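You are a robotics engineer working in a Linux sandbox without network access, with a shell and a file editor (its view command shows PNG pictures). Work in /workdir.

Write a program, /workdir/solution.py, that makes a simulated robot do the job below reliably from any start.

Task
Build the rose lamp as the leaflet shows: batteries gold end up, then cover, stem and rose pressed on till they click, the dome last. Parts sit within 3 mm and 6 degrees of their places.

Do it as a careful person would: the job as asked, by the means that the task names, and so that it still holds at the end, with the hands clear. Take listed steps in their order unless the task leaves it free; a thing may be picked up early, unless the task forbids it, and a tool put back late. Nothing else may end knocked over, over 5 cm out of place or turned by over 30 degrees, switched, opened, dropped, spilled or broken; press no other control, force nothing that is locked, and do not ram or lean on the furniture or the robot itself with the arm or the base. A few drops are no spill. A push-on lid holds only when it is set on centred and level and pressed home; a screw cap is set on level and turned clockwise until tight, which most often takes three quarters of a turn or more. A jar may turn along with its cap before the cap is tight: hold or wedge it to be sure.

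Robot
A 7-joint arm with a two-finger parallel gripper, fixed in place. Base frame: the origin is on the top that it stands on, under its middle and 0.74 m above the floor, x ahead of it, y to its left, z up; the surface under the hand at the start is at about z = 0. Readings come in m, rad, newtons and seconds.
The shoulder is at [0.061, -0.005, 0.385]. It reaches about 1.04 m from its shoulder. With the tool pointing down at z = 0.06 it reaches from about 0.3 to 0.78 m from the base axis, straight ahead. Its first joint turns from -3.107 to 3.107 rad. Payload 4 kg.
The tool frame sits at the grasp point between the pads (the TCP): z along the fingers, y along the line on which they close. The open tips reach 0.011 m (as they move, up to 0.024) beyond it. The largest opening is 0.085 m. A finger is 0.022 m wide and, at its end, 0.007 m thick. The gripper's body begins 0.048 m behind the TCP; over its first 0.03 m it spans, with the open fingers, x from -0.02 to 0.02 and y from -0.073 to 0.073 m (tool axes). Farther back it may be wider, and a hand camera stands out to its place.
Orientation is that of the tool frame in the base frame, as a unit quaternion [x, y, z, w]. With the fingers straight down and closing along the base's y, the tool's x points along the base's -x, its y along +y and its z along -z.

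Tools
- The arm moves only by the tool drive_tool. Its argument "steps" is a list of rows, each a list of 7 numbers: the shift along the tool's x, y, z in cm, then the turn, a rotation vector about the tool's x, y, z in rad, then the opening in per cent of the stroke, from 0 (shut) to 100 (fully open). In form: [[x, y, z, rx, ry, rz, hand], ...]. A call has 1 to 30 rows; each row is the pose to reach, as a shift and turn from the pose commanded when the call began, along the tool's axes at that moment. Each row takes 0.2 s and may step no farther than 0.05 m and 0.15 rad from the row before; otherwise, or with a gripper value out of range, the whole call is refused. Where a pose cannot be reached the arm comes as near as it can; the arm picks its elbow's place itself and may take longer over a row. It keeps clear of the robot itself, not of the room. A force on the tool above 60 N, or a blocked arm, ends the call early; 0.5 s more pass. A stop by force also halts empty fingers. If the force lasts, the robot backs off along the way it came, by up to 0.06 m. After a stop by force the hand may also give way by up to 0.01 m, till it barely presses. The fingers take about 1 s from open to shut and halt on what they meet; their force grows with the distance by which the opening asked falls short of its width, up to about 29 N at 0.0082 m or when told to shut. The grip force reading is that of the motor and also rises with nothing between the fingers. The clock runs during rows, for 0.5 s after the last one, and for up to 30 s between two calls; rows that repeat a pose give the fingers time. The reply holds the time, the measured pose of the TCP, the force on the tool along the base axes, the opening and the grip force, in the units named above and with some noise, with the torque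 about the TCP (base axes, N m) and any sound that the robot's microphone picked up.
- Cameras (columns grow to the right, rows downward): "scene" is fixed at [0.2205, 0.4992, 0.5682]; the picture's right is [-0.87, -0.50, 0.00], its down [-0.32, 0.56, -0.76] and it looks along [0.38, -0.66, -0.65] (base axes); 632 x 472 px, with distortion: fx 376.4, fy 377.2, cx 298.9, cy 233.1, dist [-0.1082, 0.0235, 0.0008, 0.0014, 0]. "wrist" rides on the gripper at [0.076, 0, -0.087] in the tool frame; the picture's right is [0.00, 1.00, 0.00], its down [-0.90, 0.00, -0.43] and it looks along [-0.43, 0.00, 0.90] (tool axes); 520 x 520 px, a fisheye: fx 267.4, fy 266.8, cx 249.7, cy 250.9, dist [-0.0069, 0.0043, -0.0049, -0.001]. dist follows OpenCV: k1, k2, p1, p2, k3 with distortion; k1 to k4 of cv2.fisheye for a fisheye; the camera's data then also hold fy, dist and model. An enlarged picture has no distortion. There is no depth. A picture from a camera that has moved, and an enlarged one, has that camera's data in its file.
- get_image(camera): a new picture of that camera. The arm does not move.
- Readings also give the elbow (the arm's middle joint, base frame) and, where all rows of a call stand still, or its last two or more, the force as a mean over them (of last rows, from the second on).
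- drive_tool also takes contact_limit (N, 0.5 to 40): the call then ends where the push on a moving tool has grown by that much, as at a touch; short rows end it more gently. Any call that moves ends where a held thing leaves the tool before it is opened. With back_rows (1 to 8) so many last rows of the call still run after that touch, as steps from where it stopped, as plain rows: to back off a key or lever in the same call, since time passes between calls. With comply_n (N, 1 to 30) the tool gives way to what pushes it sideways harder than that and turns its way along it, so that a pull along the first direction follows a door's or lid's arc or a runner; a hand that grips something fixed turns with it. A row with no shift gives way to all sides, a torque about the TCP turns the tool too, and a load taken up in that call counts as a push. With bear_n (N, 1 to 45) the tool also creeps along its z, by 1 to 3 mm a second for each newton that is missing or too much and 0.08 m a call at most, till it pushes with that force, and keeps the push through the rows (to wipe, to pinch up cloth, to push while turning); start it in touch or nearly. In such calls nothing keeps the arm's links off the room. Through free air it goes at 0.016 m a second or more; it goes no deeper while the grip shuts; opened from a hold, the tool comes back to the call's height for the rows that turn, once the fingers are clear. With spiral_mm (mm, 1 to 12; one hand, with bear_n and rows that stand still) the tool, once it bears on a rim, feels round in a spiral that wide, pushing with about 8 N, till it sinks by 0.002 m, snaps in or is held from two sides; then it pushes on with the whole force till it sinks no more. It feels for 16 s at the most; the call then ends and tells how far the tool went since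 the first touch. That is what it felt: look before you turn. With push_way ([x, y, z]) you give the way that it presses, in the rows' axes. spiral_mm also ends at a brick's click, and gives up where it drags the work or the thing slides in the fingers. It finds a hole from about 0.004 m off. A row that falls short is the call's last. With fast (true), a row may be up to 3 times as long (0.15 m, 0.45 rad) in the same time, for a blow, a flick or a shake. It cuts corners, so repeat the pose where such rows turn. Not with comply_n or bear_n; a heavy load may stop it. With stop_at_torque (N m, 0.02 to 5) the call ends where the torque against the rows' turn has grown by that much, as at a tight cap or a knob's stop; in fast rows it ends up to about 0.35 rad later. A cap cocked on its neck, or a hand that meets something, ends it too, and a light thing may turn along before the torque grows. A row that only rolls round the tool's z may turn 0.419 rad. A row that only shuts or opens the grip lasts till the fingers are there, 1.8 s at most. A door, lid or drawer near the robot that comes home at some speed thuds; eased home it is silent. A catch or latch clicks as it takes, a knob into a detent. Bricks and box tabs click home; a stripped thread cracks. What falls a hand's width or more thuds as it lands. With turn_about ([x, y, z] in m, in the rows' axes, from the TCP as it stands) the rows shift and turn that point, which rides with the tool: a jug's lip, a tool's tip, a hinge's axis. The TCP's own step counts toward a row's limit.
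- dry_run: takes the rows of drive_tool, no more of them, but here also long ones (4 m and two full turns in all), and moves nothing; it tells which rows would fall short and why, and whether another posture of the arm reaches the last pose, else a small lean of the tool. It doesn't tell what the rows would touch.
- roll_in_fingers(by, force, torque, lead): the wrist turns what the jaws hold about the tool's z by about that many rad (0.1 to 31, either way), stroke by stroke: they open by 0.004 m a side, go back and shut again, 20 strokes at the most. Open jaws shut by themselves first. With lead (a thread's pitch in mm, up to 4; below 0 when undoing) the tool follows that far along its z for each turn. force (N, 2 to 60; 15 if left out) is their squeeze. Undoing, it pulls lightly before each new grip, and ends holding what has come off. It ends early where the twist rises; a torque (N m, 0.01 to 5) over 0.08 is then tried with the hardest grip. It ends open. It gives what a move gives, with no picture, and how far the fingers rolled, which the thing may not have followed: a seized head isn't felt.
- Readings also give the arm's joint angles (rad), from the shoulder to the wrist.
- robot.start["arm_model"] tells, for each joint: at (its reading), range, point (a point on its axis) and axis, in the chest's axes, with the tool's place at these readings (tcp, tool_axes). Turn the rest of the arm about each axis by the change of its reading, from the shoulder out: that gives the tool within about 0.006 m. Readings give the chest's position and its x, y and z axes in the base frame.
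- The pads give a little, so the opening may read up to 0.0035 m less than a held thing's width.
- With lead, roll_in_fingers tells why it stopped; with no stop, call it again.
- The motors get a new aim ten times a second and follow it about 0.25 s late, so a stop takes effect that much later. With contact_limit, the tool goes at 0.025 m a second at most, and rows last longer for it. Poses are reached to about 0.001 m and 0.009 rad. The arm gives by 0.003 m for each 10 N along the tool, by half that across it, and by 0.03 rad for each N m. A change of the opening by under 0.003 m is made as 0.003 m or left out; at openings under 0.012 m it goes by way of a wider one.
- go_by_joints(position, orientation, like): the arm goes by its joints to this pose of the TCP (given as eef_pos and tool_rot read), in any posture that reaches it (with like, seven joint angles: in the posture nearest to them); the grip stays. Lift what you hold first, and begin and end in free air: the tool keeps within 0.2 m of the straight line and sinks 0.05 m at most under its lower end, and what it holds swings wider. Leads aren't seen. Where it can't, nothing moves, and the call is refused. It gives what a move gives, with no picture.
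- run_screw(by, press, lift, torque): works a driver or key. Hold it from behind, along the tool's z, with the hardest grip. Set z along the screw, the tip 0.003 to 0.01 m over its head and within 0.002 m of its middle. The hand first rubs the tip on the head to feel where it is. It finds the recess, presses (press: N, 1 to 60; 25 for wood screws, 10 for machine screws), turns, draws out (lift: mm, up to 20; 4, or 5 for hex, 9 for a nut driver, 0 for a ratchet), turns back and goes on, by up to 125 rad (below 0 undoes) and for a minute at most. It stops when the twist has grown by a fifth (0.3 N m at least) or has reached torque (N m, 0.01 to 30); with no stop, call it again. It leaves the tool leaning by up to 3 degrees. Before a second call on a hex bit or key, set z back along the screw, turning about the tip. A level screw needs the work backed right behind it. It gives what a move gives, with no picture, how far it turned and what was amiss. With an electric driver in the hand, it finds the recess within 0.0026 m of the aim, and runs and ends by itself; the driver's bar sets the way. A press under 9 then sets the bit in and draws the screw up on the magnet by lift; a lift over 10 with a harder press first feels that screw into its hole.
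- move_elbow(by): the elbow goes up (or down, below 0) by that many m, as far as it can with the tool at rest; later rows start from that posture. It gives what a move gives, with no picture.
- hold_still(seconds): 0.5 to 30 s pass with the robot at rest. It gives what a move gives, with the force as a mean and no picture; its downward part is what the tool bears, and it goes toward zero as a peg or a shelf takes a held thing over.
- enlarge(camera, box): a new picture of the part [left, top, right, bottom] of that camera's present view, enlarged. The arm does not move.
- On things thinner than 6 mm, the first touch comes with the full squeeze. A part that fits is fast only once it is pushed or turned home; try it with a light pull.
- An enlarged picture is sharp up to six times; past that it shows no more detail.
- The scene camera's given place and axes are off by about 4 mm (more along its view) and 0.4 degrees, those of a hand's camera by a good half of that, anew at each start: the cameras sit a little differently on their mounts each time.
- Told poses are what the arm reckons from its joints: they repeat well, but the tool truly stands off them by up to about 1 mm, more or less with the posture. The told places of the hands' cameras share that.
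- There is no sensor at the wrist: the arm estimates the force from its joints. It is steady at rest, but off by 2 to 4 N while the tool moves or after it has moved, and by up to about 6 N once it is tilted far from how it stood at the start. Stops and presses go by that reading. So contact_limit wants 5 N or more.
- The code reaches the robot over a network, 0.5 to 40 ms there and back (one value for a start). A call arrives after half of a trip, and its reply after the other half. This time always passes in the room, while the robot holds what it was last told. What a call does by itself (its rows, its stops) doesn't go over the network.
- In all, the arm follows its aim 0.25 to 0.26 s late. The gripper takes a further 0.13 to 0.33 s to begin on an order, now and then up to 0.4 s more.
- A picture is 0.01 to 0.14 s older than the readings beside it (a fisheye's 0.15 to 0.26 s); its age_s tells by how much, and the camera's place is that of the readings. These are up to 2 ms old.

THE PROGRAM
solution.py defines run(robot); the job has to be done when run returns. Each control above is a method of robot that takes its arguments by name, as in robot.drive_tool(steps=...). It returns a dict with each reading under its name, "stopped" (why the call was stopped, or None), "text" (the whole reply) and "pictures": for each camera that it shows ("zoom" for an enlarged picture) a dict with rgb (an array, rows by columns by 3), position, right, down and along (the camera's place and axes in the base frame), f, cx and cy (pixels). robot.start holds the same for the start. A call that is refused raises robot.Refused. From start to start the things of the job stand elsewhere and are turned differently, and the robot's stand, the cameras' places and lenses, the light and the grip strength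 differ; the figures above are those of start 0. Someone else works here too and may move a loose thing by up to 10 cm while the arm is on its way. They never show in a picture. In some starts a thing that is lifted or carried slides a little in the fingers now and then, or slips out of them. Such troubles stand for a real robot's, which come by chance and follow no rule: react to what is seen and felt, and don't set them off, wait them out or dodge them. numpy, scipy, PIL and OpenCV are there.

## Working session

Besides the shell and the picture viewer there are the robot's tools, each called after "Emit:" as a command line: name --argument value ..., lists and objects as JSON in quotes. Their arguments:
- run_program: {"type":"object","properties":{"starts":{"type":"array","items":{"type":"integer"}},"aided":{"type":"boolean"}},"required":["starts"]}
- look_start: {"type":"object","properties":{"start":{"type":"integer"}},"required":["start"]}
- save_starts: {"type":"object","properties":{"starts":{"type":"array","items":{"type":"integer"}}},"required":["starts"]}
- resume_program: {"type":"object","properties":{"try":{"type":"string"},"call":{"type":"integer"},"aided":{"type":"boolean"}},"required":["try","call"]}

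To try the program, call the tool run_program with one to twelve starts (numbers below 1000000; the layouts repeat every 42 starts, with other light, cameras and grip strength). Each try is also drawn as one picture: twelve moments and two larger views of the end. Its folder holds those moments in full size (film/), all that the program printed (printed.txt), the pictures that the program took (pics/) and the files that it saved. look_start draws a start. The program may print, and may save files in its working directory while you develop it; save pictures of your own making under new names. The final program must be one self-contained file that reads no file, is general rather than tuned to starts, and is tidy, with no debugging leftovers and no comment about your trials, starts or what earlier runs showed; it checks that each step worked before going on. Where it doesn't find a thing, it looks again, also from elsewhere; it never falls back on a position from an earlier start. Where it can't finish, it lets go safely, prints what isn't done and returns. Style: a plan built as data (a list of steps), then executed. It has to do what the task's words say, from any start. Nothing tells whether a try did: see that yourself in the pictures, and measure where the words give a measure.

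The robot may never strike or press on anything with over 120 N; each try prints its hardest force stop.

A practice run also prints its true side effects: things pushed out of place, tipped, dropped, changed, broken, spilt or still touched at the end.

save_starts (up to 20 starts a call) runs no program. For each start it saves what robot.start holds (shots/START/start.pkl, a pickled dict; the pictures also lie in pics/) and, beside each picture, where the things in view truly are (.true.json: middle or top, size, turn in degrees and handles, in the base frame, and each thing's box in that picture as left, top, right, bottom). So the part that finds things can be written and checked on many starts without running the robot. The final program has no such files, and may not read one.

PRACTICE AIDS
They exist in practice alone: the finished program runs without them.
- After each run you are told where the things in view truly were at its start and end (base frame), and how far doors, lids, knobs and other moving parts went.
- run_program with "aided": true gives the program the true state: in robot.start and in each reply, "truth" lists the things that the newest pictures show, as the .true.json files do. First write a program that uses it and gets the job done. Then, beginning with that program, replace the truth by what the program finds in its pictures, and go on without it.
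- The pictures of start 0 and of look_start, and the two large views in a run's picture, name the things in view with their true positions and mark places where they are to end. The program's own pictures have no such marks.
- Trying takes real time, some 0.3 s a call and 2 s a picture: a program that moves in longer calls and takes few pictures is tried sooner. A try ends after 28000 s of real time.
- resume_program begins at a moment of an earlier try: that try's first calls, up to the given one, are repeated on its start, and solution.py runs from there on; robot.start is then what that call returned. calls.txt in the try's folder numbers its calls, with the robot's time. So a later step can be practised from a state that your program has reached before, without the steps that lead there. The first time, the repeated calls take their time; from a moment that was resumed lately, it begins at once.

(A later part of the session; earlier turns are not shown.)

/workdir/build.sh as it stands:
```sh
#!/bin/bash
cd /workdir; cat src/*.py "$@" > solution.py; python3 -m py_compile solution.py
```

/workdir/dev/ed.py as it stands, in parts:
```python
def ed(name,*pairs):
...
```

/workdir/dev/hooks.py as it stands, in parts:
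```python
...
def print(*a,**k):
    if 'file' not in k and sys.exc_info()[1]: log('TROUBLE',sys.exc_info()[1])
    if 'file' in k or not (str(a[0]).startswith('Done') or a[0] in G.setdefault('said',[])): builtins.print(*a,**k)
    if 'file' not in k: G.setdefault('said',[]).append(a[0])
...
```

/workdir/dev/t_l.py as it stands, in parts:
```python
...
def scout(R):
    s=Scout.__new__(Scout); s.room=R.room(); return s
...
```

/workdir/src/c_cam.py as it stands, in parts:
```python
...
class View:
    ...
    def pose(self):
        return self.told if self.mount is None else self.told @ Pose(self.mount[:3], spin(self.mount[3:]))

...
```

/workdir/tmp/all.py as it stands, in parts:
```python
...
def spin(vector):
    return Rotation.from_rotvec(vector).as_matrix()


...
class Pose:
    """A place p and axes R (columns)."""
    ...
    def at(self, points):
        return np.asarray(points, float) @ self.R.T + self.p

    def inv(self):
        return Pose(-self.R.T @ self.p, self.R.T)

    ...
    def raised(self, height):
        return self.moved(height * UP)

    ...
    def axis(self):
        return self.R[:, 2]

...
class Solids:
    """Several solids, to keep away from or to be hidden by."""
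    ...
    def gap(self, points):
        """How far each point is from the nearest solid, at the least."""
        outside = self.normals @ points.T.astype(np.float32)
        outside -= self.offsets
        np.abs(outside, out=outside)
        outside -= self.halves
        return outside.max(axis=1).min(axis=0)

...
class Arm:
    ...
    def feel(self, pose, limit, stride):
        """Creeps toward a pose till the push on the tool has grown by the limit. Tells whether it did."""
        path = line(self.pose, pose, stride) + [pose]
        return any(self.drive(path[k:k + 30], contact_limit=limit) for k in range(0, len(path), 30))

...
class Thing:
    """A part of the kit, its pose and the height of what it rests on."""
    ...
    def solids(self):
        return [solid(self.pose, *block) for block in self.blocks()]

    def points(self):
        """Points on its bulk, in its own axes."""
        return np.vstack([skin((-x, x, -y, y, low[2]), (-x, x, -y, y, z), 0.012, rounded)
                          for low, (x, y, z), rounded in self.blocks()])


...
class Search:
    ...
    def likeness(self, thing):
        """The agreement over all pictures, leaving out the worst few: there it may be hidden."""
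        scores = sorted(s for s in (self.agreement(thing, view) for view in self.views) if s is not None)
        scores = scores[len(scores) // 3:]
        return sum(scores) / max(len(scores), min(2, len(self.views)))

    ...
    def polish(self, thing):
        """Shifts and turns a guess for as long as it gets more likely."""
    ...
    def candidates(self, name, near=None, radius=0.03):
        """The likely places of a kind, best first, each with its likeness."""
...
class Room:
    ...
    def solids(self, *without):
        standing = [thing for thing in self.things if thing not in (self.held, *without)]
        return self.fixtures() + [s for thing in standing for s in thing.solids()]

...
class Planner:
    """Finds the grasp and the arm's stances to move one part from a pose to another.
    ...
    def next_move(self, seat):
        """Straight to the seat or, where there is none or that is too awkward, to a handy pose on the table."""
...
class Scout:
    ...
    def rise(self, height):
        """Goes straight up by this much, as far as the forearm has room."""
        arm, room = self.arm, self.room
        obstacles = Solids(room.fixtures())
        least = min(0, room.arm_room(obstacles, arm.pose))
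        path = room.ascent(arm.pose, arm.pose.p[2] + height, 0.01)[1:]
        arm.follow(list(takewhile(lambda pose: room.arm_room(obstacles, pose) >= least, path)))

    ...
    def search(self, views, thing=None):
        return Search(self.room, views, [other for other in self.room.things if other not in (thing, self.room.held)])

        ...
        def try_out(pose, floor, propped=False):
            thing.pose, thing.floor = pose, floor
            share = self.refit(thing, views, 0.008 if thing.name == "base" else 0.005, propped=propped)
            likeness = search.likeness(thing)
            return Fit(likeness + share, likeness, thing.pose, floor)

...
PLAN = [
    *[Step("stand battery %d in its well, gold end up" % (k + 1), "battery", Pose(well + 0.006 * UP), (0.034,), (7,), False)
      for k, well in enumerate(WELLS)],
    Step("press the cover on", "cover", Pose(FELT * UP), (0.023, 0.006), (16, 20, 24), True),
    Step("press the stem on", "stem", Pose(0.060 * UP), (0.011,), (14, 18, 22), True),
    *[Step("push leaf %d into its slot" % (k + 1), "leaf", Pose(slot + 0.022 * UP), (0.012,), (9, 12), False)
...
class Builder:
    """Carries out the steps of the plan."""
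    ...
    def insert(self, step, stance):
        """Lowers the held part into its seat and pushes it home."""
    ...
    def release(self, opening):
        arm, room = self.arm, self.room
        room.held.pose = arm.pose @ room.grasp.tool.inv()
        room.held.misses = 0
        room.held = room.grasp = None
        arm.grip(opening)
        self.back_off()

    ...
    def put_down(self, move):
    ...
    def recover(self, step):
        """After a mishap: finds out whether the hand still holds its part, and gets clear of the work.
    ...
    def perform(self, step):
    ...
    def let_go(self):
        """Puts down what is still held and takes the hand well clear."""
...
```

```bash
cd /workdir && cat src/j_job.py; cat dev/hooks.py dev/drop.py dev/t_loc.py dev/ed.py dev/lg.sh dev/sum.sh
```

```text
# ---------------------------------------------------------------- the job

# gates:  the heights above its seat at which the part's foot passes into something narrow
# forces: the pushes (N) that are tried in turn to bring it home
Step = namedtuple("Step", "title part seat gates forces clicks")

PLAN = [
    *[Step("stand battery %d in its well, gold end up" % (k + 1), "battery", Pose(well + 0.006 * UP), (0.034,), (7,), False)
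      for k, well in enumerate(WELLS)],
    Step("press the cover on", "cover", Pose(FELT * UP), (0.023, 0.006), (16, 20, 24), True),
    Step("press the stem on", "stem", Pose(0.060 * UP), (0.011,), (14, 18, 22), True),
    *[Step("push leaf %d into its slot" % (k + 1), "leaf", Pose(slot + 0.022 * UP), (0.012,), (9, 12), False)
      for k, slot in enumerate(SLOTS)],
    Step("press the rose on", "rose", Pose(0.093 * UP), (0.011,), (14, 18, 22), True),
    Step("set the dome over it all", "dome", Pose(0.027 * UP), (0.108, 0.007), (5,), False),
]


class Builder:
    """Carries out the steps of the plan."""

    def __init__(self, robot):
        self.scout = Scout(robot)
        self.arm, self.eye, self.room = self.scout.arm, self.scout.eye, self.scout.room
        self.first_hold = None  # the held part's pose in the tool's axes, as it was picked up

    def seat(self, step):
        if self.room.base is None:
            raise Trouble("the base is not to be found")
        return self.room.base.pose @ step.seat

    def fetch(self, step):
        """Picks up a part for a step or, where it can't be got at, the part that is in the way."""
        room, seat = self.room, self.seat(step)

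        def effort(thing):
            away = np.linalg.norm((thing.centre - seat.p)[:2])
            if away < 0.07:
                return away
            move = Planner(room, thing).move(thing.pose, seat)
            return 1 + move.cost if move else np.inf

        if not room.loose(step.part):
            raise Trouble("no %s is to be found" % step.part)
        thing = min(room.loose(step.part), key=effort)
        near = [other for other in room.things if other.seat is None and other is not thing
                and np.linalg.norm(other.centre - thing.centre) < other.radius + thing.radius + 0.03]
        if not all(self.scout.measure(other) for other in [other for other in near if not other.views] + [thing]):
            raise Trouble("a part is no longer where it was")
        for slack in (0.0, 0.0015, 0.003):
            move = Planner(room, thing, slack=slack).next_move(seat)
            if move:
                return self.pick(thing, move)
            for other in near:
                if other.name not in ("base", "leaf") and Planner(room, thing, other, slack).next_move(seat):
                    move = Planner(room, other, slack=slack).next_move(None)
                    if move:
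                        return self.pick(other, move)
        raise Trouble("the %s can't be got at" % step.part)

    def is_clear(self, tool, gap):
        """Whether the hand, with its load or else with narrowed fingers, has this much room at a pose."""
        room = self.room
        return room.clearance(Solids(room.solids()), tool, self.arm.opening if room.held else NARROW, room.load()) > gap

    def pick(self, thing, move):
        arm, room, scout = self.arm, self.room, self.scout
        hold = move.stance.tool.inv() @ thing.pose
        thing.misses += 1
        over = [move.stance.tool.raised(HOP + more) for more in (0.0, 0.02, 0.04)]
        scout.travel(next((pose for pose in over if self.is_clear(pose, 0.004)), over[-1]))
        arm.grip(move.stance.opening)
        view = self.eye.zoom(thing.centre, thing.radius + 0.015)
        if not scout.is_there(thing, view):
            raise Trouble("the %s is no longer where it was" % thing.name)
        scout.refit(thing, thing.views + [view], 0.003)
        tool = thing.pose @ hold.inv()
        arm.settle(tool.raised(HOP - 0.01))
        arm.feel(tool, 7, 0.002)
        if arm.pose.p[2] > tool.p[2] + 0.002:
            raise Trouble("the fingers met something beside the %s" % thing.name)
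        tips = tool.at([[side * PAD, 0, tip_reach(move.grasp.width)] for side in (-1, 1)])
        if tips[:, 2].min() < thing.floor + 0.001:  # a flat part: the tips have to slide on what it lies on
            arm.feel(tool.raised(-0.005), 5, 0.0005)
            arm.go(arm.pose.raised(tip_reach(move.grasp.width) - tip_reach(move.stance.opening)))
        miss = arm.pose.inv() @ tool
        width = arm.grip(0.0)
        if not max(0.001, move.grasp.width - 0.005) < width < move.grasp.width + 0.004:
            arm.grip(move.stance.opening)
            raise Trouble("the fingers did not shut on the %s" % thing.name)
        hold = Pose(miss.p * [1, 0, 1], rot_y(turn_of(miss.R)[1])) @ hold
        if thing.name == "leaf" and thing.pose.p[2] < BOARD_TOP - 0.01 < thing.floor:
            room.slots.append(room.board.inv() @ thing.pose)
        room.held, room.grasp = thing, Grasp(hold.inv(), move.grasp.width, 0.0)
        self.first_hold, thing.misses, arm.clicked = hold, 0, False
        arm.follow(room.ascent(arm.pose, arm.pose.p[2] + HOP, 0.005)[1:])

    def check_hold(self):
        """Looks how the part sits in the fingers, where it may have slid or turned."""
        room, tool = self.room, self.arm.pose
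        thing = room.held
        held = tool @ room.grasp.tool.inv()
        view = self.eye.zoom(held.at([0, 0, min(thing.length / 2, 0.025)]), min(thing.radius, 0.055) + 0.012)
        pads = tool @ Pose([0, 0, tip_reach(room.grasp.width) - 0.008])
        turns = [0.0] if room.grasp.width < 0.005 else [0.0, 0.2, -0.2, 0.45, -0.45]  # an edge shows no turn
        starts = [pads @ Pose([0, 0, 0], rot_y(turn)) @ pads.inv() @ held.raised(-slide)
                  for slide, turn in product((0.0, 0.006), turns)]
        leeway = [0.001, 0.0003, 0.001, 0.005, 0.02, 0.005]
        fits = [fit_outline(thing.kind.shape, start, [view], leeway, pads, 0.004, room.screens(thing))
                for start in [tool @ self.first_hold] + starts]
        thing.pose = max(fits, key=lambda fit: fit[1] + 0.25 * (fit is fits[0]))[0]
        room.grasp = room.grasp._replace(tool=thing.pose.inv() @ tool)

    def tool_for(self, target, near):
        """The tool pose, close to a given one, that brings the held part to a target."""
        hold = self.room.grasp.tool.inv()
        if self.room.held.name == "leaf":
            R = max(target.R @ turns_about_z(2) @ hold.R.T, key=lambda axes: np.sum(axes * near.R))
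        else:
            R = swing((near @ hold).axis, target.axis) @ near.R
        return Pose(target.p - R @ hold.p, R)

    def line_up(self, step, tool):
        """Looks at the base and the held part together. Gives the tool's pose with the part in its seat."""
        room, scout = self.room, self.scout
        before = room.base.pose
        self.check_hold()
        share = scout.refit(room.base, [scout.masked(self.eye.zoom(before.at(FELT * UP), 0.07))], 0.004)
        if share < 0.3 or np.linalg.norm(room.base.pose.p - before.p) > 0.004:
            room.set_base(before)
            scout.measure(room.base)
            raise Trouble("the base is no longer where it was")
        # Seen from low down, a shift along the line of sight can't be told from a change of height.
        sight = unit(before.p - self.arm.pose.at(CAMERA.p)) * [1, 1, 0]
        room.set_base(room.base.pose.moved(-sight * (sight @ (room.base.pose.p - before.p))))
        goal = self.tool_for(self.seat(step), tool)
        if np.linalg.norm(goal.p - tool.p) > 0.005 or angle_between(goal.axis, tool.axis) > 0.08:
            raise Trouble("the %s has slid in the fingers" % step.part)
        return goal

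    def hover(self, step, tool, gate):
        """Brings the held part's foot to just above a gate. Gives the tool's pose with the part in its seat."""
        arm, room = self.arm, self.room
        if arm.feel(tool.raised(gate + 0.004), 7, 0.002):
            early = arm.pose.p[2] - tool.p[2] - gate
            if early < 0.012:
                self.first_hold = arm.pose.inv() @ (arm.pose @ room.grasp.tool.inv()).raised(-early)
                room.grasp = room.grasp._replace(tool=self.first_hold.inv())
            raise Trouble("the %s touched down early" % step.part)
        tool = self.line_up(step, tool)
        arm.settle(tool.raised(gate + 0.003))
        return tool

    def insert(self, step, stance):
        """Lowers the held part into its seat and pushes it home."""
        arm = self.arm
        self.scout.travel(stance.tool.raised(step.gates[0] + 0.02))
        tool = self.line_up(step, stance.tool)
        for gate in step.gates:
            tool = self.hover(step, tool, gate)
        entered = tool.p[2] + np.clip(step.gates[-1] - 0.0035, 0.0025, 0.012)
        arm.clicked = False
        arm.feel(tool.raised(-0.001), 9, 0.001)
        for force in step.forces:
            if not arm.clicked and arm.pose.p[2] > entered:
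                arm.bear(step.forces[0], spiral_mm=4)
            if not arm.clicked:
                arm.bear(force)
            if not step.clicks and arm.pose.p[2] < tool.p[2] + 0.001:
                break
        if not arm.clicked and arm.pose.p[2] > max(entered, tool.p[2] + 0.004):
            self.room.base.views = []
            raise Trouble("the %s does not go in" % step.part)

    def release(self, opening):
        arm, room = self.arm, self.room
        room.held.pose = arm.pose @ room.grasp.tool.inv()
        room.held.misses = 0
        room.held = room.grasp = None
        arm.grip(opening)
        self.back_off()

    def back_off(self):
        """Goes straight up from the work and narrows the empty fingers."""
        for height in (HOP, 0.02, 0.02):
            if not self.is_clear(self.arm.pose, 0.012):
                self.scout.rise(height)
        if self.room.held is None:
            self.arm.asked = NARROW

    def put_down(self, move):
        arm, thing = self.arm, self.room.held
        floor = BOARD_TOP * self.room.may_rest(move.end.p, BOARD_TOP)
        self.scout.travel(move.stance.tool.raised(HOP))
        self.check_hold()
        tool = self.tool_for(move.end, move.stance.tool)
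        arm.settle(tool.raised(0.016))
        arm.feel(tool.raised(-0.002), 5, 0.0007)
        if floor and arm.pose.p[2] > tool.p[2] + 0.006:
            arm.bear(6, spiral_mm=4)
        self.release(move.stance.opening)
        thing.pose, thing.floor, thing.views = move.end, floor, []

    def press_down(self, step, thing):
        """Presses on a part's top with the shut fingers till it clicks."""
        arm = self.arm
        top = Grasp(Pose([0, 0, thing.length + tip_reach(0)], aim(0)), 0.0, 0.0)
        stance = Planner(self.room, thing).stance(top, self.seat(step))
        if stance:
            self.scout.travel(stance.tool.raised(0.025))
            arm.grip(0.0)
            arm.feel(stance.tool.raised(-0.002), 9, 0.001)
            for force in (*step.forces, 30):
                if not arm.clicked:
                    arm.bear(force)
            self.back_off()

    def inspect(self, step, thing, count=2):
        """Looks how a part sits. Gives how far it is beside its seat, how far above it, and its tilt."""
        room, scout = self.room, self.scout
        thing.pose = self.seat(step)
        views = scout.close_views(thing, thing.middle if thing.kind.sockets else thing.centre, thing.radius + 0.015, count)
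        if not views:
            raise Trouble("the %s can't be seen from anywhere" % thing.name)
        scout.refit(room.base, [self.eye.zoom(room.base.centre, 0.075)], 0.004)
        seat = self.seat(step)
        leeway = [0.002, 0.002, 0.003, 0.04, 0.04, 0.04 if thing.name == "leaf" else 1e-4]
        fits = [fit_outline(thing.kind.shape, start, views, leeway, start, 0.006, room.screens(thing))
                for start in (seat, seat.raised(step.gates[-1] / 2))]
        thing.pose, share = max(fits, key=lambda fit: fit[1] + 0.1 * (fit is fits[0]))
        off = thing.centre - seat.at([0, 0, thing.length / 2])
        return (np.hypot(*off[:2]), off[2], angle_between(thing.pose.axis, UP)) if share > 0.18 else (np.inf,) * 3

    def deliver(self, step):
        """Takes the held part to its seat or, for a new grasp, to the table."""
        room = self.room
        thing = room.held
        seat = self.seat(step) if thing.name == step.part else None
        planner = Planner(room, thing, slack=0.002)
        thing.misses += 1
        move = thing.misses > 4 and planner.next_move(None) or planner.next_move(seat)
        if move is None:
            raise Trouble("there is no place for the %s as it is held" % thing.name)
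        if move.end is not seat:
            return self.put_down(move)
        self.insert(step, move.stance)
        thing.seat = step.seat
        self.release(move.stance.opening)

    def confirm(self, step, thing):
        """Makes sure that a part sits within 3 mm and 6 degrees of its place and, if it has to, that it has clicked."""
        for count in (2, 4):
            beside, above, tilt = self.inspect(step, thing, count)
            if step.clicks and not self.arm.clicked and beside < 0.006 and tilt < rad(15):
                self.press_down(step, thing)
                beside, above, tilt = self.inspect(step, thing, count)
            if (step.clicks and self.arm.clicked) or (np.hypot(beside, above) < 0.003 and tilt < rad(6)):
                thing.pose = self.seat(step)
                return
        thing.seat, thing.floor, thing.views = None, max(thing.kind.sockets, default=0.0), []
        raise Trouble("the %s does not sit right" % thing.name)

    def recover(self, step):
        """After a mishap: finds out whether the hand still holds its part, and gets clear of the work.
        A part that was lost right over its seat is looked for there first."""
        arm, room, thing = self.arm, self.room, self.room.held
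        arm.now = arm.robot.hold_still(seconds=1.0)
        if thing and arm.opening < room.grasp.width / 2:
            room.held = room.grasp = None
            if thing.name == step.part and room.base and np.linalg.norm((thing.pose.p - self.seat(step).p)[:2]) < 0.01:
                thing.seat, thing.pose = step.seat, self.seat(step)
            else:
                room.things.remove(thing)
        self.back_off()

    def perform(self, step):
        room = self.room
        room.dead_ends, mishap = [], False
        for _ in range(20):
            if self.arm.knocks > 3:
                raise Trouble("something is in the arm's way")
            if self.scout.searches > 2:
                raise Trouble("the %s is not to be found" % " and the ".join(filter(room.missing, KIT)))
            try:
                if mishap:
                    self.recover(step)
                    mishap = False
                placed = [thing for thing in room.things if thing.seat is step.seat]
                if placed:
                    return self.confirm(step, placed[0])
                if room.base and not room.base.views:
                    self.scout.measure(room.base)
                if room.held is None or room.base is None:
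                    self.scout.take_stock()
                if room.held is None:
                    self.fetch(step)
                self.deliver(step)
            except (Trouble, self.arm.robot.Refused) as trouble:
                print("%s: %s" % (step.title, trouble))
                mishap = True
        raise Trouble("it failed too often")

    def let_go(self):
        """Puts down what is still held and takes the hand well clear."""
        arm, room = self.arm, self.room
        if room.held:
            move = Planner(room, room.held, slack=0.003).next_move(None)
            if move:
                self.put_down(move)
        self.scout.rise(0.25 - arm.pose.p[2])


def run(robot):
    builder, to_do = Builder(robot), list(PLAN)
    try:
        while to_do:
            builder.perform(to_do[0])
            print("Done:", to_do.pop(0).title)
    except (Trouble, robot.Refused) as trouble:
        print("Stopped: %s. Not done: %s." % (trouble, "; ".join(step.title for step in to_do)))
    try:
        builder.let_go()
    except (Trouble, robot.Refused) as trouble:
        print("The hand could not get clear: %s." % trouble)

# ---- development hooks
import time, traceback, pickle, os
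np.set_printoptions(precision=1,suppress=True,linewidth=170)
NAMES={'base':'lamp base','dome':'lamp dome','cover':'battery cover','rose':'lamp rose','leaf':'leaf pick','battery':'battery','stem':'light stem'}
LOG=open('log.txt','w'); G={'truth':[],'n':0,'t0':time.time(),'pics':0}
def log(*a): print('[%d p%d %.0f/%.0fs]'%(G['n'],G['pics'],G.get('t',0),time.time()-G['t0']),*a,file=LOG,flush=True)
def err(th):
    c=[t for t in G['truth'] if t['name']==NAMES[th.name]]
    if not c: return ''
    t=min(c,key=lambda t:np.linalg.norm(th.centre-t['centre']))
    return 'err%s tilt %.0f/%s yaw %.0f/%s'%(1000*(th.centre-t['centre']),np.degrees(angle_between(th.pose.axis,UP)),t['tilt'],np.degrees(th.pose.yaw if abs(th.pose.axis[2])>.7 else np.arctan2(*th.pose.axis[1::-1])),t['yaw'])
class Spy:
    def __init__(s,r): s.r=r; s.start=r.start; s.Refused=r.Refused; G['truth']=r.start.get('truth',[])
    def __getattr__(s,n):
        f=getattr(s.r,n)
        def g(**k):
            r=f(**k); G['n']+=1; G['t']=r.get('t',G.get('t'))
            if r.get('pictures'): G['pics']+=1
            if r.get('pictures') and 'truth' in r: G['truth']=r['truth']
            if 'elbow' in r and 'arm' in G:
                ch=G['arm'].chain; q=np.array(r['joint angles']); G['stray']=max(G.get('stray',0),ch.stray(q)*(G['n']>12)); R=G['room']
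                if R.leaflet: G['gap']=min(G.get('gap',1),Solids(R.fixtures()[-1:]).gap(np.linspace(ch.elbow(q),ch.pose(q).p-ch.hand*ch.pose(q).axis,9)).min())
            o={a:b for a,b in k.items() if a not in('steps','push_way')}
            if n=='drive_tool' and (o or r['stopped'] or r.get('heard')):
                if 'contact_limit' not in o or r['stopped'] or r.get('heard'):
                    log('     ',n,o,'p',1000*np.array(r['eef_pos']),'F',r['contact_force'],'op %.1f'%(1000*r['opening']),(r['stopped'] or '').split(':',1)[-1].split(';')[0].replace('the force on the tool changed by as much as was asked','touch'),r.get('heard') or '')
            return r
        return g
def hook(cls,name,after=None,before=None):
    f=getattr(cls,name)
    def g(self,*a,**k):
        b=before(self,*a,**k) if before else None
        r=f(self,*a,**k)
        if after: after(self,r,b,*a,**k)
        return r
    setattr(cls,name,g)
_fit=fit_outline
def fit_outline(shape,pose,views,*a,**k):
    p,s=_fit(shape,pose,views,*a,**k); G['share']=s; G['fit']=(pose,p); G.setdefault('fits',[]).append((G['pics'],[n for n in KIT if KIT[n].shape is shape],pose.p,pose.R,p.p,p.R,s,len(views),views[0].mount.copy())); return p,s
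def st(s,room): return 'c%.1f lean %.0f roll %.0f ease %.2f op %.0f'%(s.cost,np.degrees(angle_between(s.tool.axis,-UP)),np.degrees(s.tool.R[2,1]),room.chain.ease(s.tool),1000*s.opening)
def moved(): a,b=G['fit']; return 'share %.2f moved %s rot %s'%(G['share'],1000*(b.p-a.p),np.degrees(turn_of(b.R@a.R.T)))
hook(Scout,'measure',lambda s,r,b,th: log('  measure',th.name,r,'floor',th.floor,'share %.2f'%G.get('share',0),err(th),1000*s.eye.mount if th.name=='base' else ''))
hook(Scout,'find_missing',lambda s,r,b,v: log('  found',len(v),[t.name+str(np.round(1000*t.centre).astype(int)) for t in s.room.things if t not in b],'missing',[n for n in KIT if s.room.missing(n)]),lambda s,v:list(s.room.things))
hook(Scout,'place_board',lambda s,r,b,v: log('  board',len(v),moved()))
hook(Scout,'find_fixtures',lambda s,r,b: log('fixtures',1000*s.room.board.p,np.degrees(s.room.board.yaw),1000*(s.room.board.inv()@s.room.leaflet).p))
hook(Builder,'pick',lambda s,r,b,th,m: log('  picked: last look',moved(),'op %.1f'%(1000*s.arm.opening),'g',s.arm.now['grip_force']),lambda s,th,m: log('  pick',th.name,'w%.0f'%(1000*m.grasp.width),st(m.stance,s.room),'to',1000*m.end.p))
hook(Builder,'check_hold',lambda s,r,b: log('   hold share %.2f'%G['fits'][b[1]][6],'best %.2f'%max(f[6] for f in G['fits'][b[1]:]),'moved',1000*(s.room.grasp.tool.inv().p-b[0].p),'rot',np.degrees(turn_of(s.room.grasp.tool.inv().R@b[0].R.T)),err(s.room.held)),lambda s:(s.room.grasp.tool.inv(),len(G['fits'])))
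hook(Builder,'line_up',lambda s,r,b,step,tool: (G.update(tool=r),log('   base',moved(),err(s.room.base))))
hook(Builder,'insert',lambda s,r,b,step,x: log('  inserted',s.arm.clicked,'left',1000*(s.arm.pose.p-G['tool'].p),'F',s.arm.now['contact_force']),lambda s,step,x: log('  insert',st(x,s.room)))
hook(Builder,'put_down',None,lambda s,m: log('  put down',st(m.stance,s.room),1000*m.end.p,m.end.axis))
hook(Builder,'inspect',lambda s,r,b,step,th,c=2: log('  seated %.1f %.1f %.1f'%(1000*r[0],1000*r[1],np.degrees(r[2])),'shares %.2f %.2f'%(G['fits'][-2][6],G['fits'][-1][6]),err(th)))

hook(Builder,'perform',None,lambda s,step: log('STEP',step.title))
def true_of(th):
    c=[t for t in G['truth'] if t['name']==NAMES[th.name]]
    return min(c,key=lambda t:np.linalg.norm(th.centre-t['centre'])) if c else None
def side(s,r,b):
    th=s.room.held; t=true_of(th); T=s.arm.pose
    if t:
        d=1000*(np.array(t['centre'])-(T@s.first_hold).at([0,0,th.length/2]))@T.R; a=np.degrees(angle_between((T@s.first_hold).axis,UP))-t['tilt']
        if np.linalg.norm(d)>2.2 or abs(a)>2.5: log('   DRIFT',th.name,d,'%.0f'%a)
    if SIDE and th.misses<3:
        v=View(s.arm.robot.start['pictures']['scene']); k=G['pics']; c=v.pixels(th.pose.p); h=50
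        c=np.clip(c,h,v.size-1-h); s.arm.robot.enlarge(camera='scene',box=[int(x) for x in (*(c-h),*(c+h))])
        G.setdefault('side',[]).append(dict(k=k,name=th.name,tool=(T.p,T.R),hold=(s.first_hold.p,s.first_hold.R),truth=t,mount=s.eye.mount.copy(),op=s.arm.opening,w=s.room.grasp.width,things=[(x.name,x.pose.p,x.pose.R) for x in s.room.things if x is not th]))
SIDE=False
hook(Builder,'check_hold',side)
hook(Arm,'__init__',lambda s,r,b,robot: G.update(arm=s))
hook(Room,'__init__',lambda s,r,b,c: G.update(room=s))
import sys, builtins
def print(*a,**k):
    if 'file' not in k and sys.exc_info()[1]: log('TROUBLE',sys.exc_info()[1])
    if 'file' in k or not (str(a[0]).startswith('Done') or a[0] in G.setdefault('said',[])): builtins.print(*a,**k)
    if 'file' not in k: G.setdefault('said',[]).append(a[0])
_run=run
def run(robot):
    try: _run(Spy(robot))
    finally:
        log('end stray %.3f'%G.get('stray',0),'shelf %.3f'%G.get('gap',0)); pickle.dump(G.get('side'),open('side.pkl','wb')); pickle.dump(G.get('fits'),open('fits.pkl','wb'))

# ---- test: drop things on purpose, somewhere on the way
CHANCE={'leaf':0.6,'cover':0.6,'battery':0.25,'rose':0.6,'stem':0.4,'dome':0.3}
_deliver=Builder.deliver
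def deliver(s,step):
    th=s.room.held
    if 'rng' not in G: G['rng']=np.random.default_rng(int(1e7*abs(s.room.board.p[0]))%100000); G['seen']=set()
    if id(step) not in G['seen']:
        G['seen'].add(id(step))
        if G['rng'].random()<CHANCE[th.name]:
            m=Planner(s.room,th,slack=0.002).next_move(s.seat(step)); path=m and s.room.route(s.arm.pose,m.stance.tool.raised(step.gates[0]+0.02),s.arm.opening)
            f=G['rng'].random()**2*(0.15 if th.name=='dome' else 0.8)
            if path: s.arm.follow(path[:int(f*len(path))])
            s.arm.grip(s.arm.opening+0.016); s.arm.follow([s.arm.pose]*3); s.arm.grip(0.0); log('DROPPED',th.name,'at',1000*s.arm.pose.p); raise Trouble('dropped')
    return _deliver(s,step)
Builder.deliver=deliver
# re-run Scout.locate on the pictures of a measure: run, last picture, count, name
from rp import *
def case(run,k,n,name,show=True):
    R=Run(run); L=open(R.d+'/log.txt').read(); F=pickle.load(open(R.d+'/fits.pkl','rb'))
    f=[x for x in F if x[0]==k and x[1]==[name]]; R.mount[:]=f[-1][8]
    m=re.search(r' p%d [^\n]*measure %s \w+ floor ([\d.]+)[^\n]*err\[([^\]]*)\] tilt \d+/(\d+)'%(k,name),L)
    s=Scout.__new__(Scout); s.room=R.room(); b=[x for x in F if x[0]<=k and x[1]==['base']][-1]
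    th=Thing(name,Pose(f[-1][4],f[-1][5]),float(m[1])); true=th.centre-np.array(m[2].split(),float)/1000
    th.pose=Pose(f[0][2],f[0][3]); s.room.things=[Thing('base',Pose(b[4],b[5]))]+([th] if name!='base' else [])
    vs=[R.view(k-j) for j in range(n)]; t0=time.time(); like=s.locate(th,vs); sh=s.refit(th,vs)
    print(run[-7:],k,name,'like %.2f share %.2f'%(like,sh),'floor',th.floor,'err',(1000*(th.centre-true)).round(1),'tilt %.0f/%s'%(np.degrees(angle_between(th.pose.axis,UP)),m[3]),'%.0fs'%(time.time()-t0),flush=True)
    return [over(th.kind.shape,th.pose,v) for v in vs]
if __name__=='__main__':
    ims=[]
    for a in [('023_start43',96,2,'cover'),('023_start47',80,2,'cover'),('023_start47',94,2,'cover'),('023_start71',84,2,'cover'),('023_start71',92,2,'cover'),('023_start53',150,2,'leaf'),('023_start58',144,2,'leaf'),('023_start58',167,2,'leaf'),('023_start60',94,2,'stem'),('023_start60',99,2,'stem')]: ims+=case(*a)
    tile(ims,5,330)
def ed(name,*pairs):
    import glob
    p=glob.glob(f'/workdir/src/{name}_*.py')[0] if len(name)==1 else name; s=open(p).read()
    for a,b in zip(pairs[::2],pairs[1::2]):
        if isinstance(a,tuple):
            i=s.index(a[0]); j=s.index(a[1],i) if a[1] else len(s); s=s[:i]+b+s[j:]
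        else:
            assert s.count(a)==1,(s.count(a),a); s=s.replace(a,b)
    open(p,'w').write(s)
#!/bin/sh
# lg.sh run from to : compact log
sed -n "$2,$3p" runs/$1/log.txt | sed 's/ rot \[[^]]*\]//; s/drive_tool //; s/ floor 0.0//' | grep -v "   board\|^\[[0-9 p/s]*\]   board" | cut -c1-${4:-150}
#!/bin/sh
# sum.sh RUNPREFIX : troubles, drifts, spirals and the end of each try
for d in runs/$1*; do echo "${d#runs/}: $(grep -c spiral $d/log.txt) spirals, $(tail -1 $d/log.txt)"; grep "TROUBLE\|DROPPED\|put down" $d/log.txt | cut -c1-130; grep DRIFT $d/log.txt | awk '!s[$5]++' | cut -c1-80; done
```

```bash
cd /workdir && cat dev/rp.py | head -60; ./build.sh dev/hooks.py; cd dev && time python3 t_loc.py
```

```text
from load import *
import time,re
g=src(); globals().update(g)
NAMES={'base':'lamp base','dome':'lamp dome','cover':'battery cover','rose':'lamp rose','leaf':'leaf pick','battery':'battery','stem':'light stem'}
class Run:
    def __init__(s,name):
        s.d=sorted(glob.glob(f'/workdir/runs/{name}'))[-1]; s.s=int(s.d.split('start')[1])
        s.f=sorted(glob.glob(f'{s.d}/pics/*.png'),key=lambda x:(int(x.split('/')[-1].split('_')[0]),x))[1:]
        s.mount=np.zeros(6); s.tint=None; s.tint=s.view(0).tint
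    def data(s,k):
        j=json.load(open(s.f[k][:-4]+'.json')); j['rgb']=cv2.imread(s.f[k])[:,:,::-1].copy(); return j
    def view(s,k,op=0.016): return View(s.data(k),s.tint,s.mount,op)
    def whole(s,a,b): return [s.view(k) for k in range(a,min(b+1,len(s.f))) if 'wrist' in s.f[k]]
    def room(s):
        r=Room(Chain(start(s.s%42 if s.s%42<31 else 0))); vs=s.whole(1,3); r.table=find_table(vs); r.board=find_board(vs)[0]; r.leaflet=find_leaflet(vs,r.table,r.board)[0]; return r
def over(shape,pose,v,blockers=(),col=(0,255,255),im=None):
    im=v.rgb.copy() if im is None else im
    local,n,i,o=shape.outline(v,pose,blockers)
    for p in v.pixels(pose.at(local)): cv2.circle(im,(int(round(p[0]*16)),int(round(p[1]*16))),14,col,-1,cv2.LINE_AA,4)
    return im
def crop(im,c,h):
    c=np.round(c).astype(int); return cv2.copyMakeBorder(im,h+600,h+600,h+600,h+600,0)[c[1]+600:c[1]+2*h+600,c[0]+600:c[0]+2*h+600]
start43 96 cover like 0.64 share 0.42 floor 0.0 err [ 0.3 -0.5 -0.4] tilt 180/180 1s
start47 80 cover like 0.68 share 0.44 floor 0.0 err [ 0.  -1.1  3.2] tilt 180/180 1s
start47 94 cover like 0.62 share 0.38 floor 0.0 err [-0.3 -1.1 -0.3] tilt 180/180 1s
start71 84 cover like 0.78 share 0.67 floor 0.0 err [ 1.2  0.6 -0.2] tilt 167/168 2s
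start71 92 cover like 0.82 share 0.35 floor 0.0 err [ 0.7  0.6 -1. ] tilt 90/93 1s
start53 150 leaf like 0.81 share 0.56 floor 0.0 err [-3.9  1.7 -6.5] tilt 90/77 1s
start58 144 leaf like 0.96 share 0.67 floor 0.018 err [-0.5  1.4 -0. ] tilt 0/0 1s
start58 167 leaf like 0.74 share 0.33 floor 0.0 err [ 0.9 -2.4 -6.9] tilt 93/106 1s
start60 94 stem like 0.96 share 0.74 floor 0.0 err [ 0.2 -0.1  0. ] tilt 0/0 1s
start60 99 stem like 0.97 share 0.84 floor 0.0 err [ 0.1 -0.4  0. ] tilt 0/0 1s
real	0m24.496s
user	0m24.134s
sys	0m0.904s
```

View /workdir/tmp/a.png

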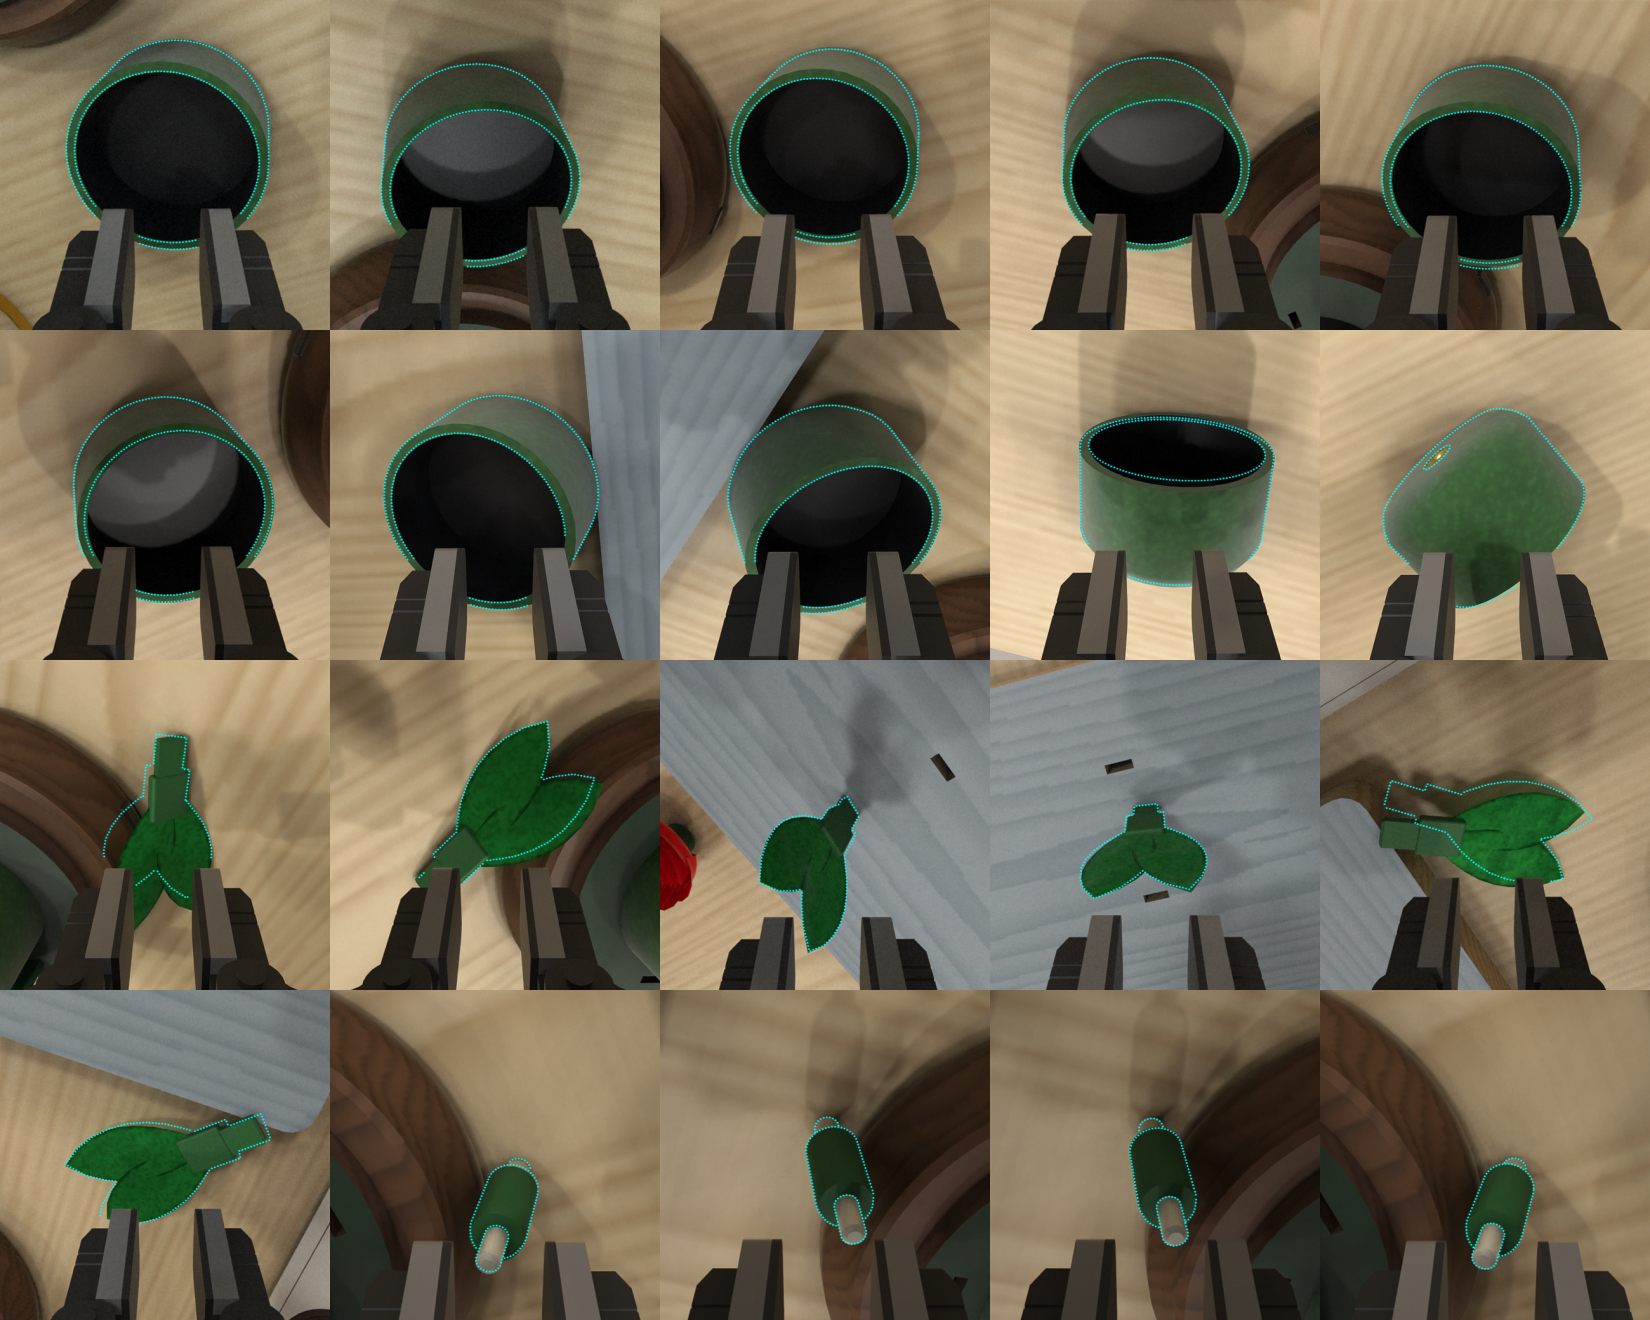

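```bash
cd /workdir && cp -r src tmp/src_023b && cat > tmp/e.py <<'EOF'
import sys; sys.path.insert(0,'/workdir/dev')
from ed import ed
ed('f',('    def polish(self, thing):','    def candidates('),'''    def polish(self, thing, propped=False):
        """Shifts and turns a guess for as long as it gets more likely; one that may be propped is also tilted."""
        best = self.likeness(thing)
        turns = thing.name == "leaf" or abs(thing.pose.axis[2]) < 0.95
        moves = np.diag([0.002, 0.002, 0.002, 0.16, 0.16, 0.16])[[True, True, propped, propped, propped, turns]]
        for scale, move, sign in product((1, 1, 0.5) * (1 + propped), moves, (1, -1)):
            step = Pose(scale * sign * move[:3], spin(scale * sign * move[3:]))
            for _ in range(4):
                about = Pose(thing.middle)
                other = Thing(thing.name, about @ step @ about.inv() @ thing.pose, thing.floor)
                score = self.likeness(other)
                if score <= best:
                    break
                best, thing = score, other
        return best, thing

''')
ed('i','''            free = try_out(best.pose, best.floor, True)
''','''            _, lifted = search.polish(Thing(thing.name, best.pose, best.floor), True)
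            free = max((try_out(pose, best.floor, True) for pose in (best.pose, lifted.pose)), key=lambda fit: fit.score)
''')
EOF
python3 tmp/e.py && ./build.sh dev/hooks.py && cd dev && time python3 t_loc.py
```

```text
start43 96 cover like 0.64 share 0.42 floor 0.0 err [ 0.3 -0.5 -0.4] tilt 180/180 2s
start47 80 cover like 0.68 share 0.44 floor 0.0 err [ 0.  -1.1  3.2] tilt 180/180 2s
start47 94 cover like 0.62 share 0.38 floor 0.0 err [-0.3 -1.1 -0.3] tilt 180/180 2s
start71 84 cover like 0.78 share 0.67 floor 0.0 err [ 1.2  0.6 -0.2] tilt 167/168 3s
start71 92 cover like 0.82 share 0.35 floor 0.0 err [ 0.7  0.6 -1. ] tilt 90/93 2s
start53 150 leaf like 0.97 share 0.79 floor 0.0 err [-0.1  0.9  0.5] tilt 79/77 1s
start58 144 leaf like 0.96 share 0.67 floor 0.018 err [-0.5  1.4 -0. ] tilt 0/0 1s
start58 167 leaf like 0.93 share 0.54 floor 0.0 err [ 0.4  0.5 -0.6] tilt 105/106 1s
start60 94 stem like 0.96 share 0.74 floor 0.0 err [ 0.2 -0.1  0. ] tilt 0/0 1s
start60 99 stem like 0.97 share 0.84 floor 0.0 err [ 0.1 -0.4  0. ] tilt 0/0 1s
real	0m27.726s
user	0m27.492s
sys	0m0.704s
```

```bash
cd /workdir && cat > tmp/e.py <<'EOF'
import sys; sys.path.insert(0,'/workdir/dev')
from ed import ed
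ed('h','''        others = Solids([s for other in room.things if other is not thing for s in other.solids()])
        poses = [pose for pose in poses if others.gap(pose.at(thing.points())).min() > 0.003]
''','''        others = [Solids(other.solids()) for other in room.things if other is not thing]
        poses = [pose for pose in poses if all(other.gap(pose.at(thing.points())).min() > 0.003 for other in others)]
''')
ed('j',('    def let_go(self):',None),'''    def let_go(self, step):
        """Gives up a step: puts down what is still held, on the free table or else right under the hand."""
        arm, room = self.arm, self.room
        try:
            self.recover(step)
            move = room.held and Planner(room, room.held, slack=0.003).next_move(None)
            if move:
                self.put_down(move)
        finally:
            if room.held:
                arm.feel(arm.pose.raised(-arm.pose.p[2]), 5, 0.003)
                self.release(arm.opening + 0.01)


def run(robot):
    builder, to_do = Builder(robot), list(PLAN)
    try:
        while to_do:
            builder.perform(to_do[0])
            print("Done:", to_do.pop(0).title)
    except Trouble as trouble:
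        print("Stopped: %s. Not done: %s." % (trouble, "; ".join(step.title for step in to_do)))
    try:
        if to_do:
            builder.let_go(to_do[0])
        builder.scout.rise(0.25 - builder.arm.pose.p[2])
    except (Trouble, robot.Refused) as trouble:
        print("The hand could not get clear: %s." % trouble)
''')
EOF
python3 tmp/e.py && ./build.sh dev/hooks.py dev/drop.py && python3 -c "import solution" && cd dev && cat t_all.py | head -60
```

```text
# whole job offline with ideal sight: checks moves, routes and viewpoints
from t_plan import *
from multiprocessing import Pool
def shuffle(r,rng,n):
    """moves n loose things as a colleague might, or drops them"""
    for th in rng.permutation([t for t in r.things if t.seat is None])[:n]:
        for _ in range(100):
            d=rng.uniform(0.03,0.1)*level(rng.uniform(0,6.3)); p=th.centre+d
            if r.leaflet.inv().at(p)[1]>0.18-th.radius: continue
            if th.name in('base','dome'): P=th.pose.moved(d); pts=P.at(th.points())
            else:
                tilt,foot,turn=th.kind.rests[rng.integers(len(th.kind.rests)) if th.name!='leaf' else 0]; R=rot_z(rng.uniform(0,6.3))@rot_y(rad(tilt))@rot_z(rad(turn))
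                if not DROP and th.name!='stem': R,foot=np.eye(3),0
                if not DROP and th.name=='leaf': break
                P=Pose(p*[1,1,0]+foot/1000*UP-R[:,2]*[1,1,0]*th.length/2,R); pts=P.at(th.points())
            if Solids(r.solids(th)[1:]).gap(pts).min()>0.01: th.pose=P; th.floor=0.0; break
def test(a):
    s,seed=a; out=[]; t0=time.time()
    r=world(s); ch=r.chain
    if any(map(r.missing,('base','dome'))): return ''
    rng=np.random.default_rng(seed*100+s)
    if seed: shuffle(r,rng,4)
    S={'here':Pose(r.board.p+0.22*UP,aim(ch.inward(r.board.p))),'room':1}
    def note(path): S['room']=min(S['room'],*[r.arm_room(Solids(r.fixtures()),p) for p in path])
    def go(goal,op,what):
        p=r.route(S['here'],goal,op)
        if p is None: out.append('NO WAY '+what)
        else: note(p)
        S['here']=goal
    def views(point,th,dists,n,what,high=False):
        sights=[]
        for k in range(n):
            far=high or np.linalg.norm((S['here'].p-point)[:2])>0.15
            for v,_ in zip(r.viewpoints(point,dists if k!=2 else (0.19,0.24),S['here'],0.016,sights,th),range(8)):
                p=r.route(S['here'],v,0.016,HIGH*far)
                if p: note(p); S['here']=v; sights.append(unit(point-v.at(CAMERA.p))); break
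            else: out.append('NO VIEW %s %d'%(what,k))
    D=(0.075,0.1,0.13,0.17,0.22,0.3)
    views(r.base.centre,r.base,D,4,'base')
    for step in PLAN:
        if not r.loose(step.part): continue
        seat=r.base.pose@step.seat; n=step.part
        th=min(r.loose(n),key=lambda t:getattr(Planner(r,t).move(t.pose,seat),'cost',99))
        for k in range(4):
            views(th.centre,th,D,2,n)
            for slack in (0,0.0015,0.003):
                m=Planner(r,th,slack=slack).next_move(seat)
                if m: break
            if m is None: out.append('NO MOVE %s tilt %.0f r %.2f'%(n,np.degrees(angle_between(th.pose.axis,UP)),np.linalg.norm((th.centre-ch.shoulder)[:2]))); break
            go(m.stance.tool.raised(HOP),0.016,'to '+n); r.held,r.grasp=th,m.grasp._replace(tool=th.pose.inv()@m.stance.tool)
            m2=Planner(r,th,slack=0.002).next_move(seat)
            if m2 is None: out.append('NO PLACE '+n); r.held=None; break
            go(m2.stance.tool.raised(step.gates[0]+0.02 if m2.end is seat else HOP),m.grasp.width,'with '+n)
            r.held=None; th.pose=m2.end; S['here']=m2.stance.tool.raised(HOP)
            if m2.end is not seat and (n!='stem' or k) and not DROP: out.append('rest '+n)
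            if m2.end is seat:
                if m2.stance.cost>2: out.append('%s seat c%.1f'%(n,m2.stance.cost))
                break
        else: out.append('LOOPS '+n)
        th.pose=seat; th.seat=step.seat
```

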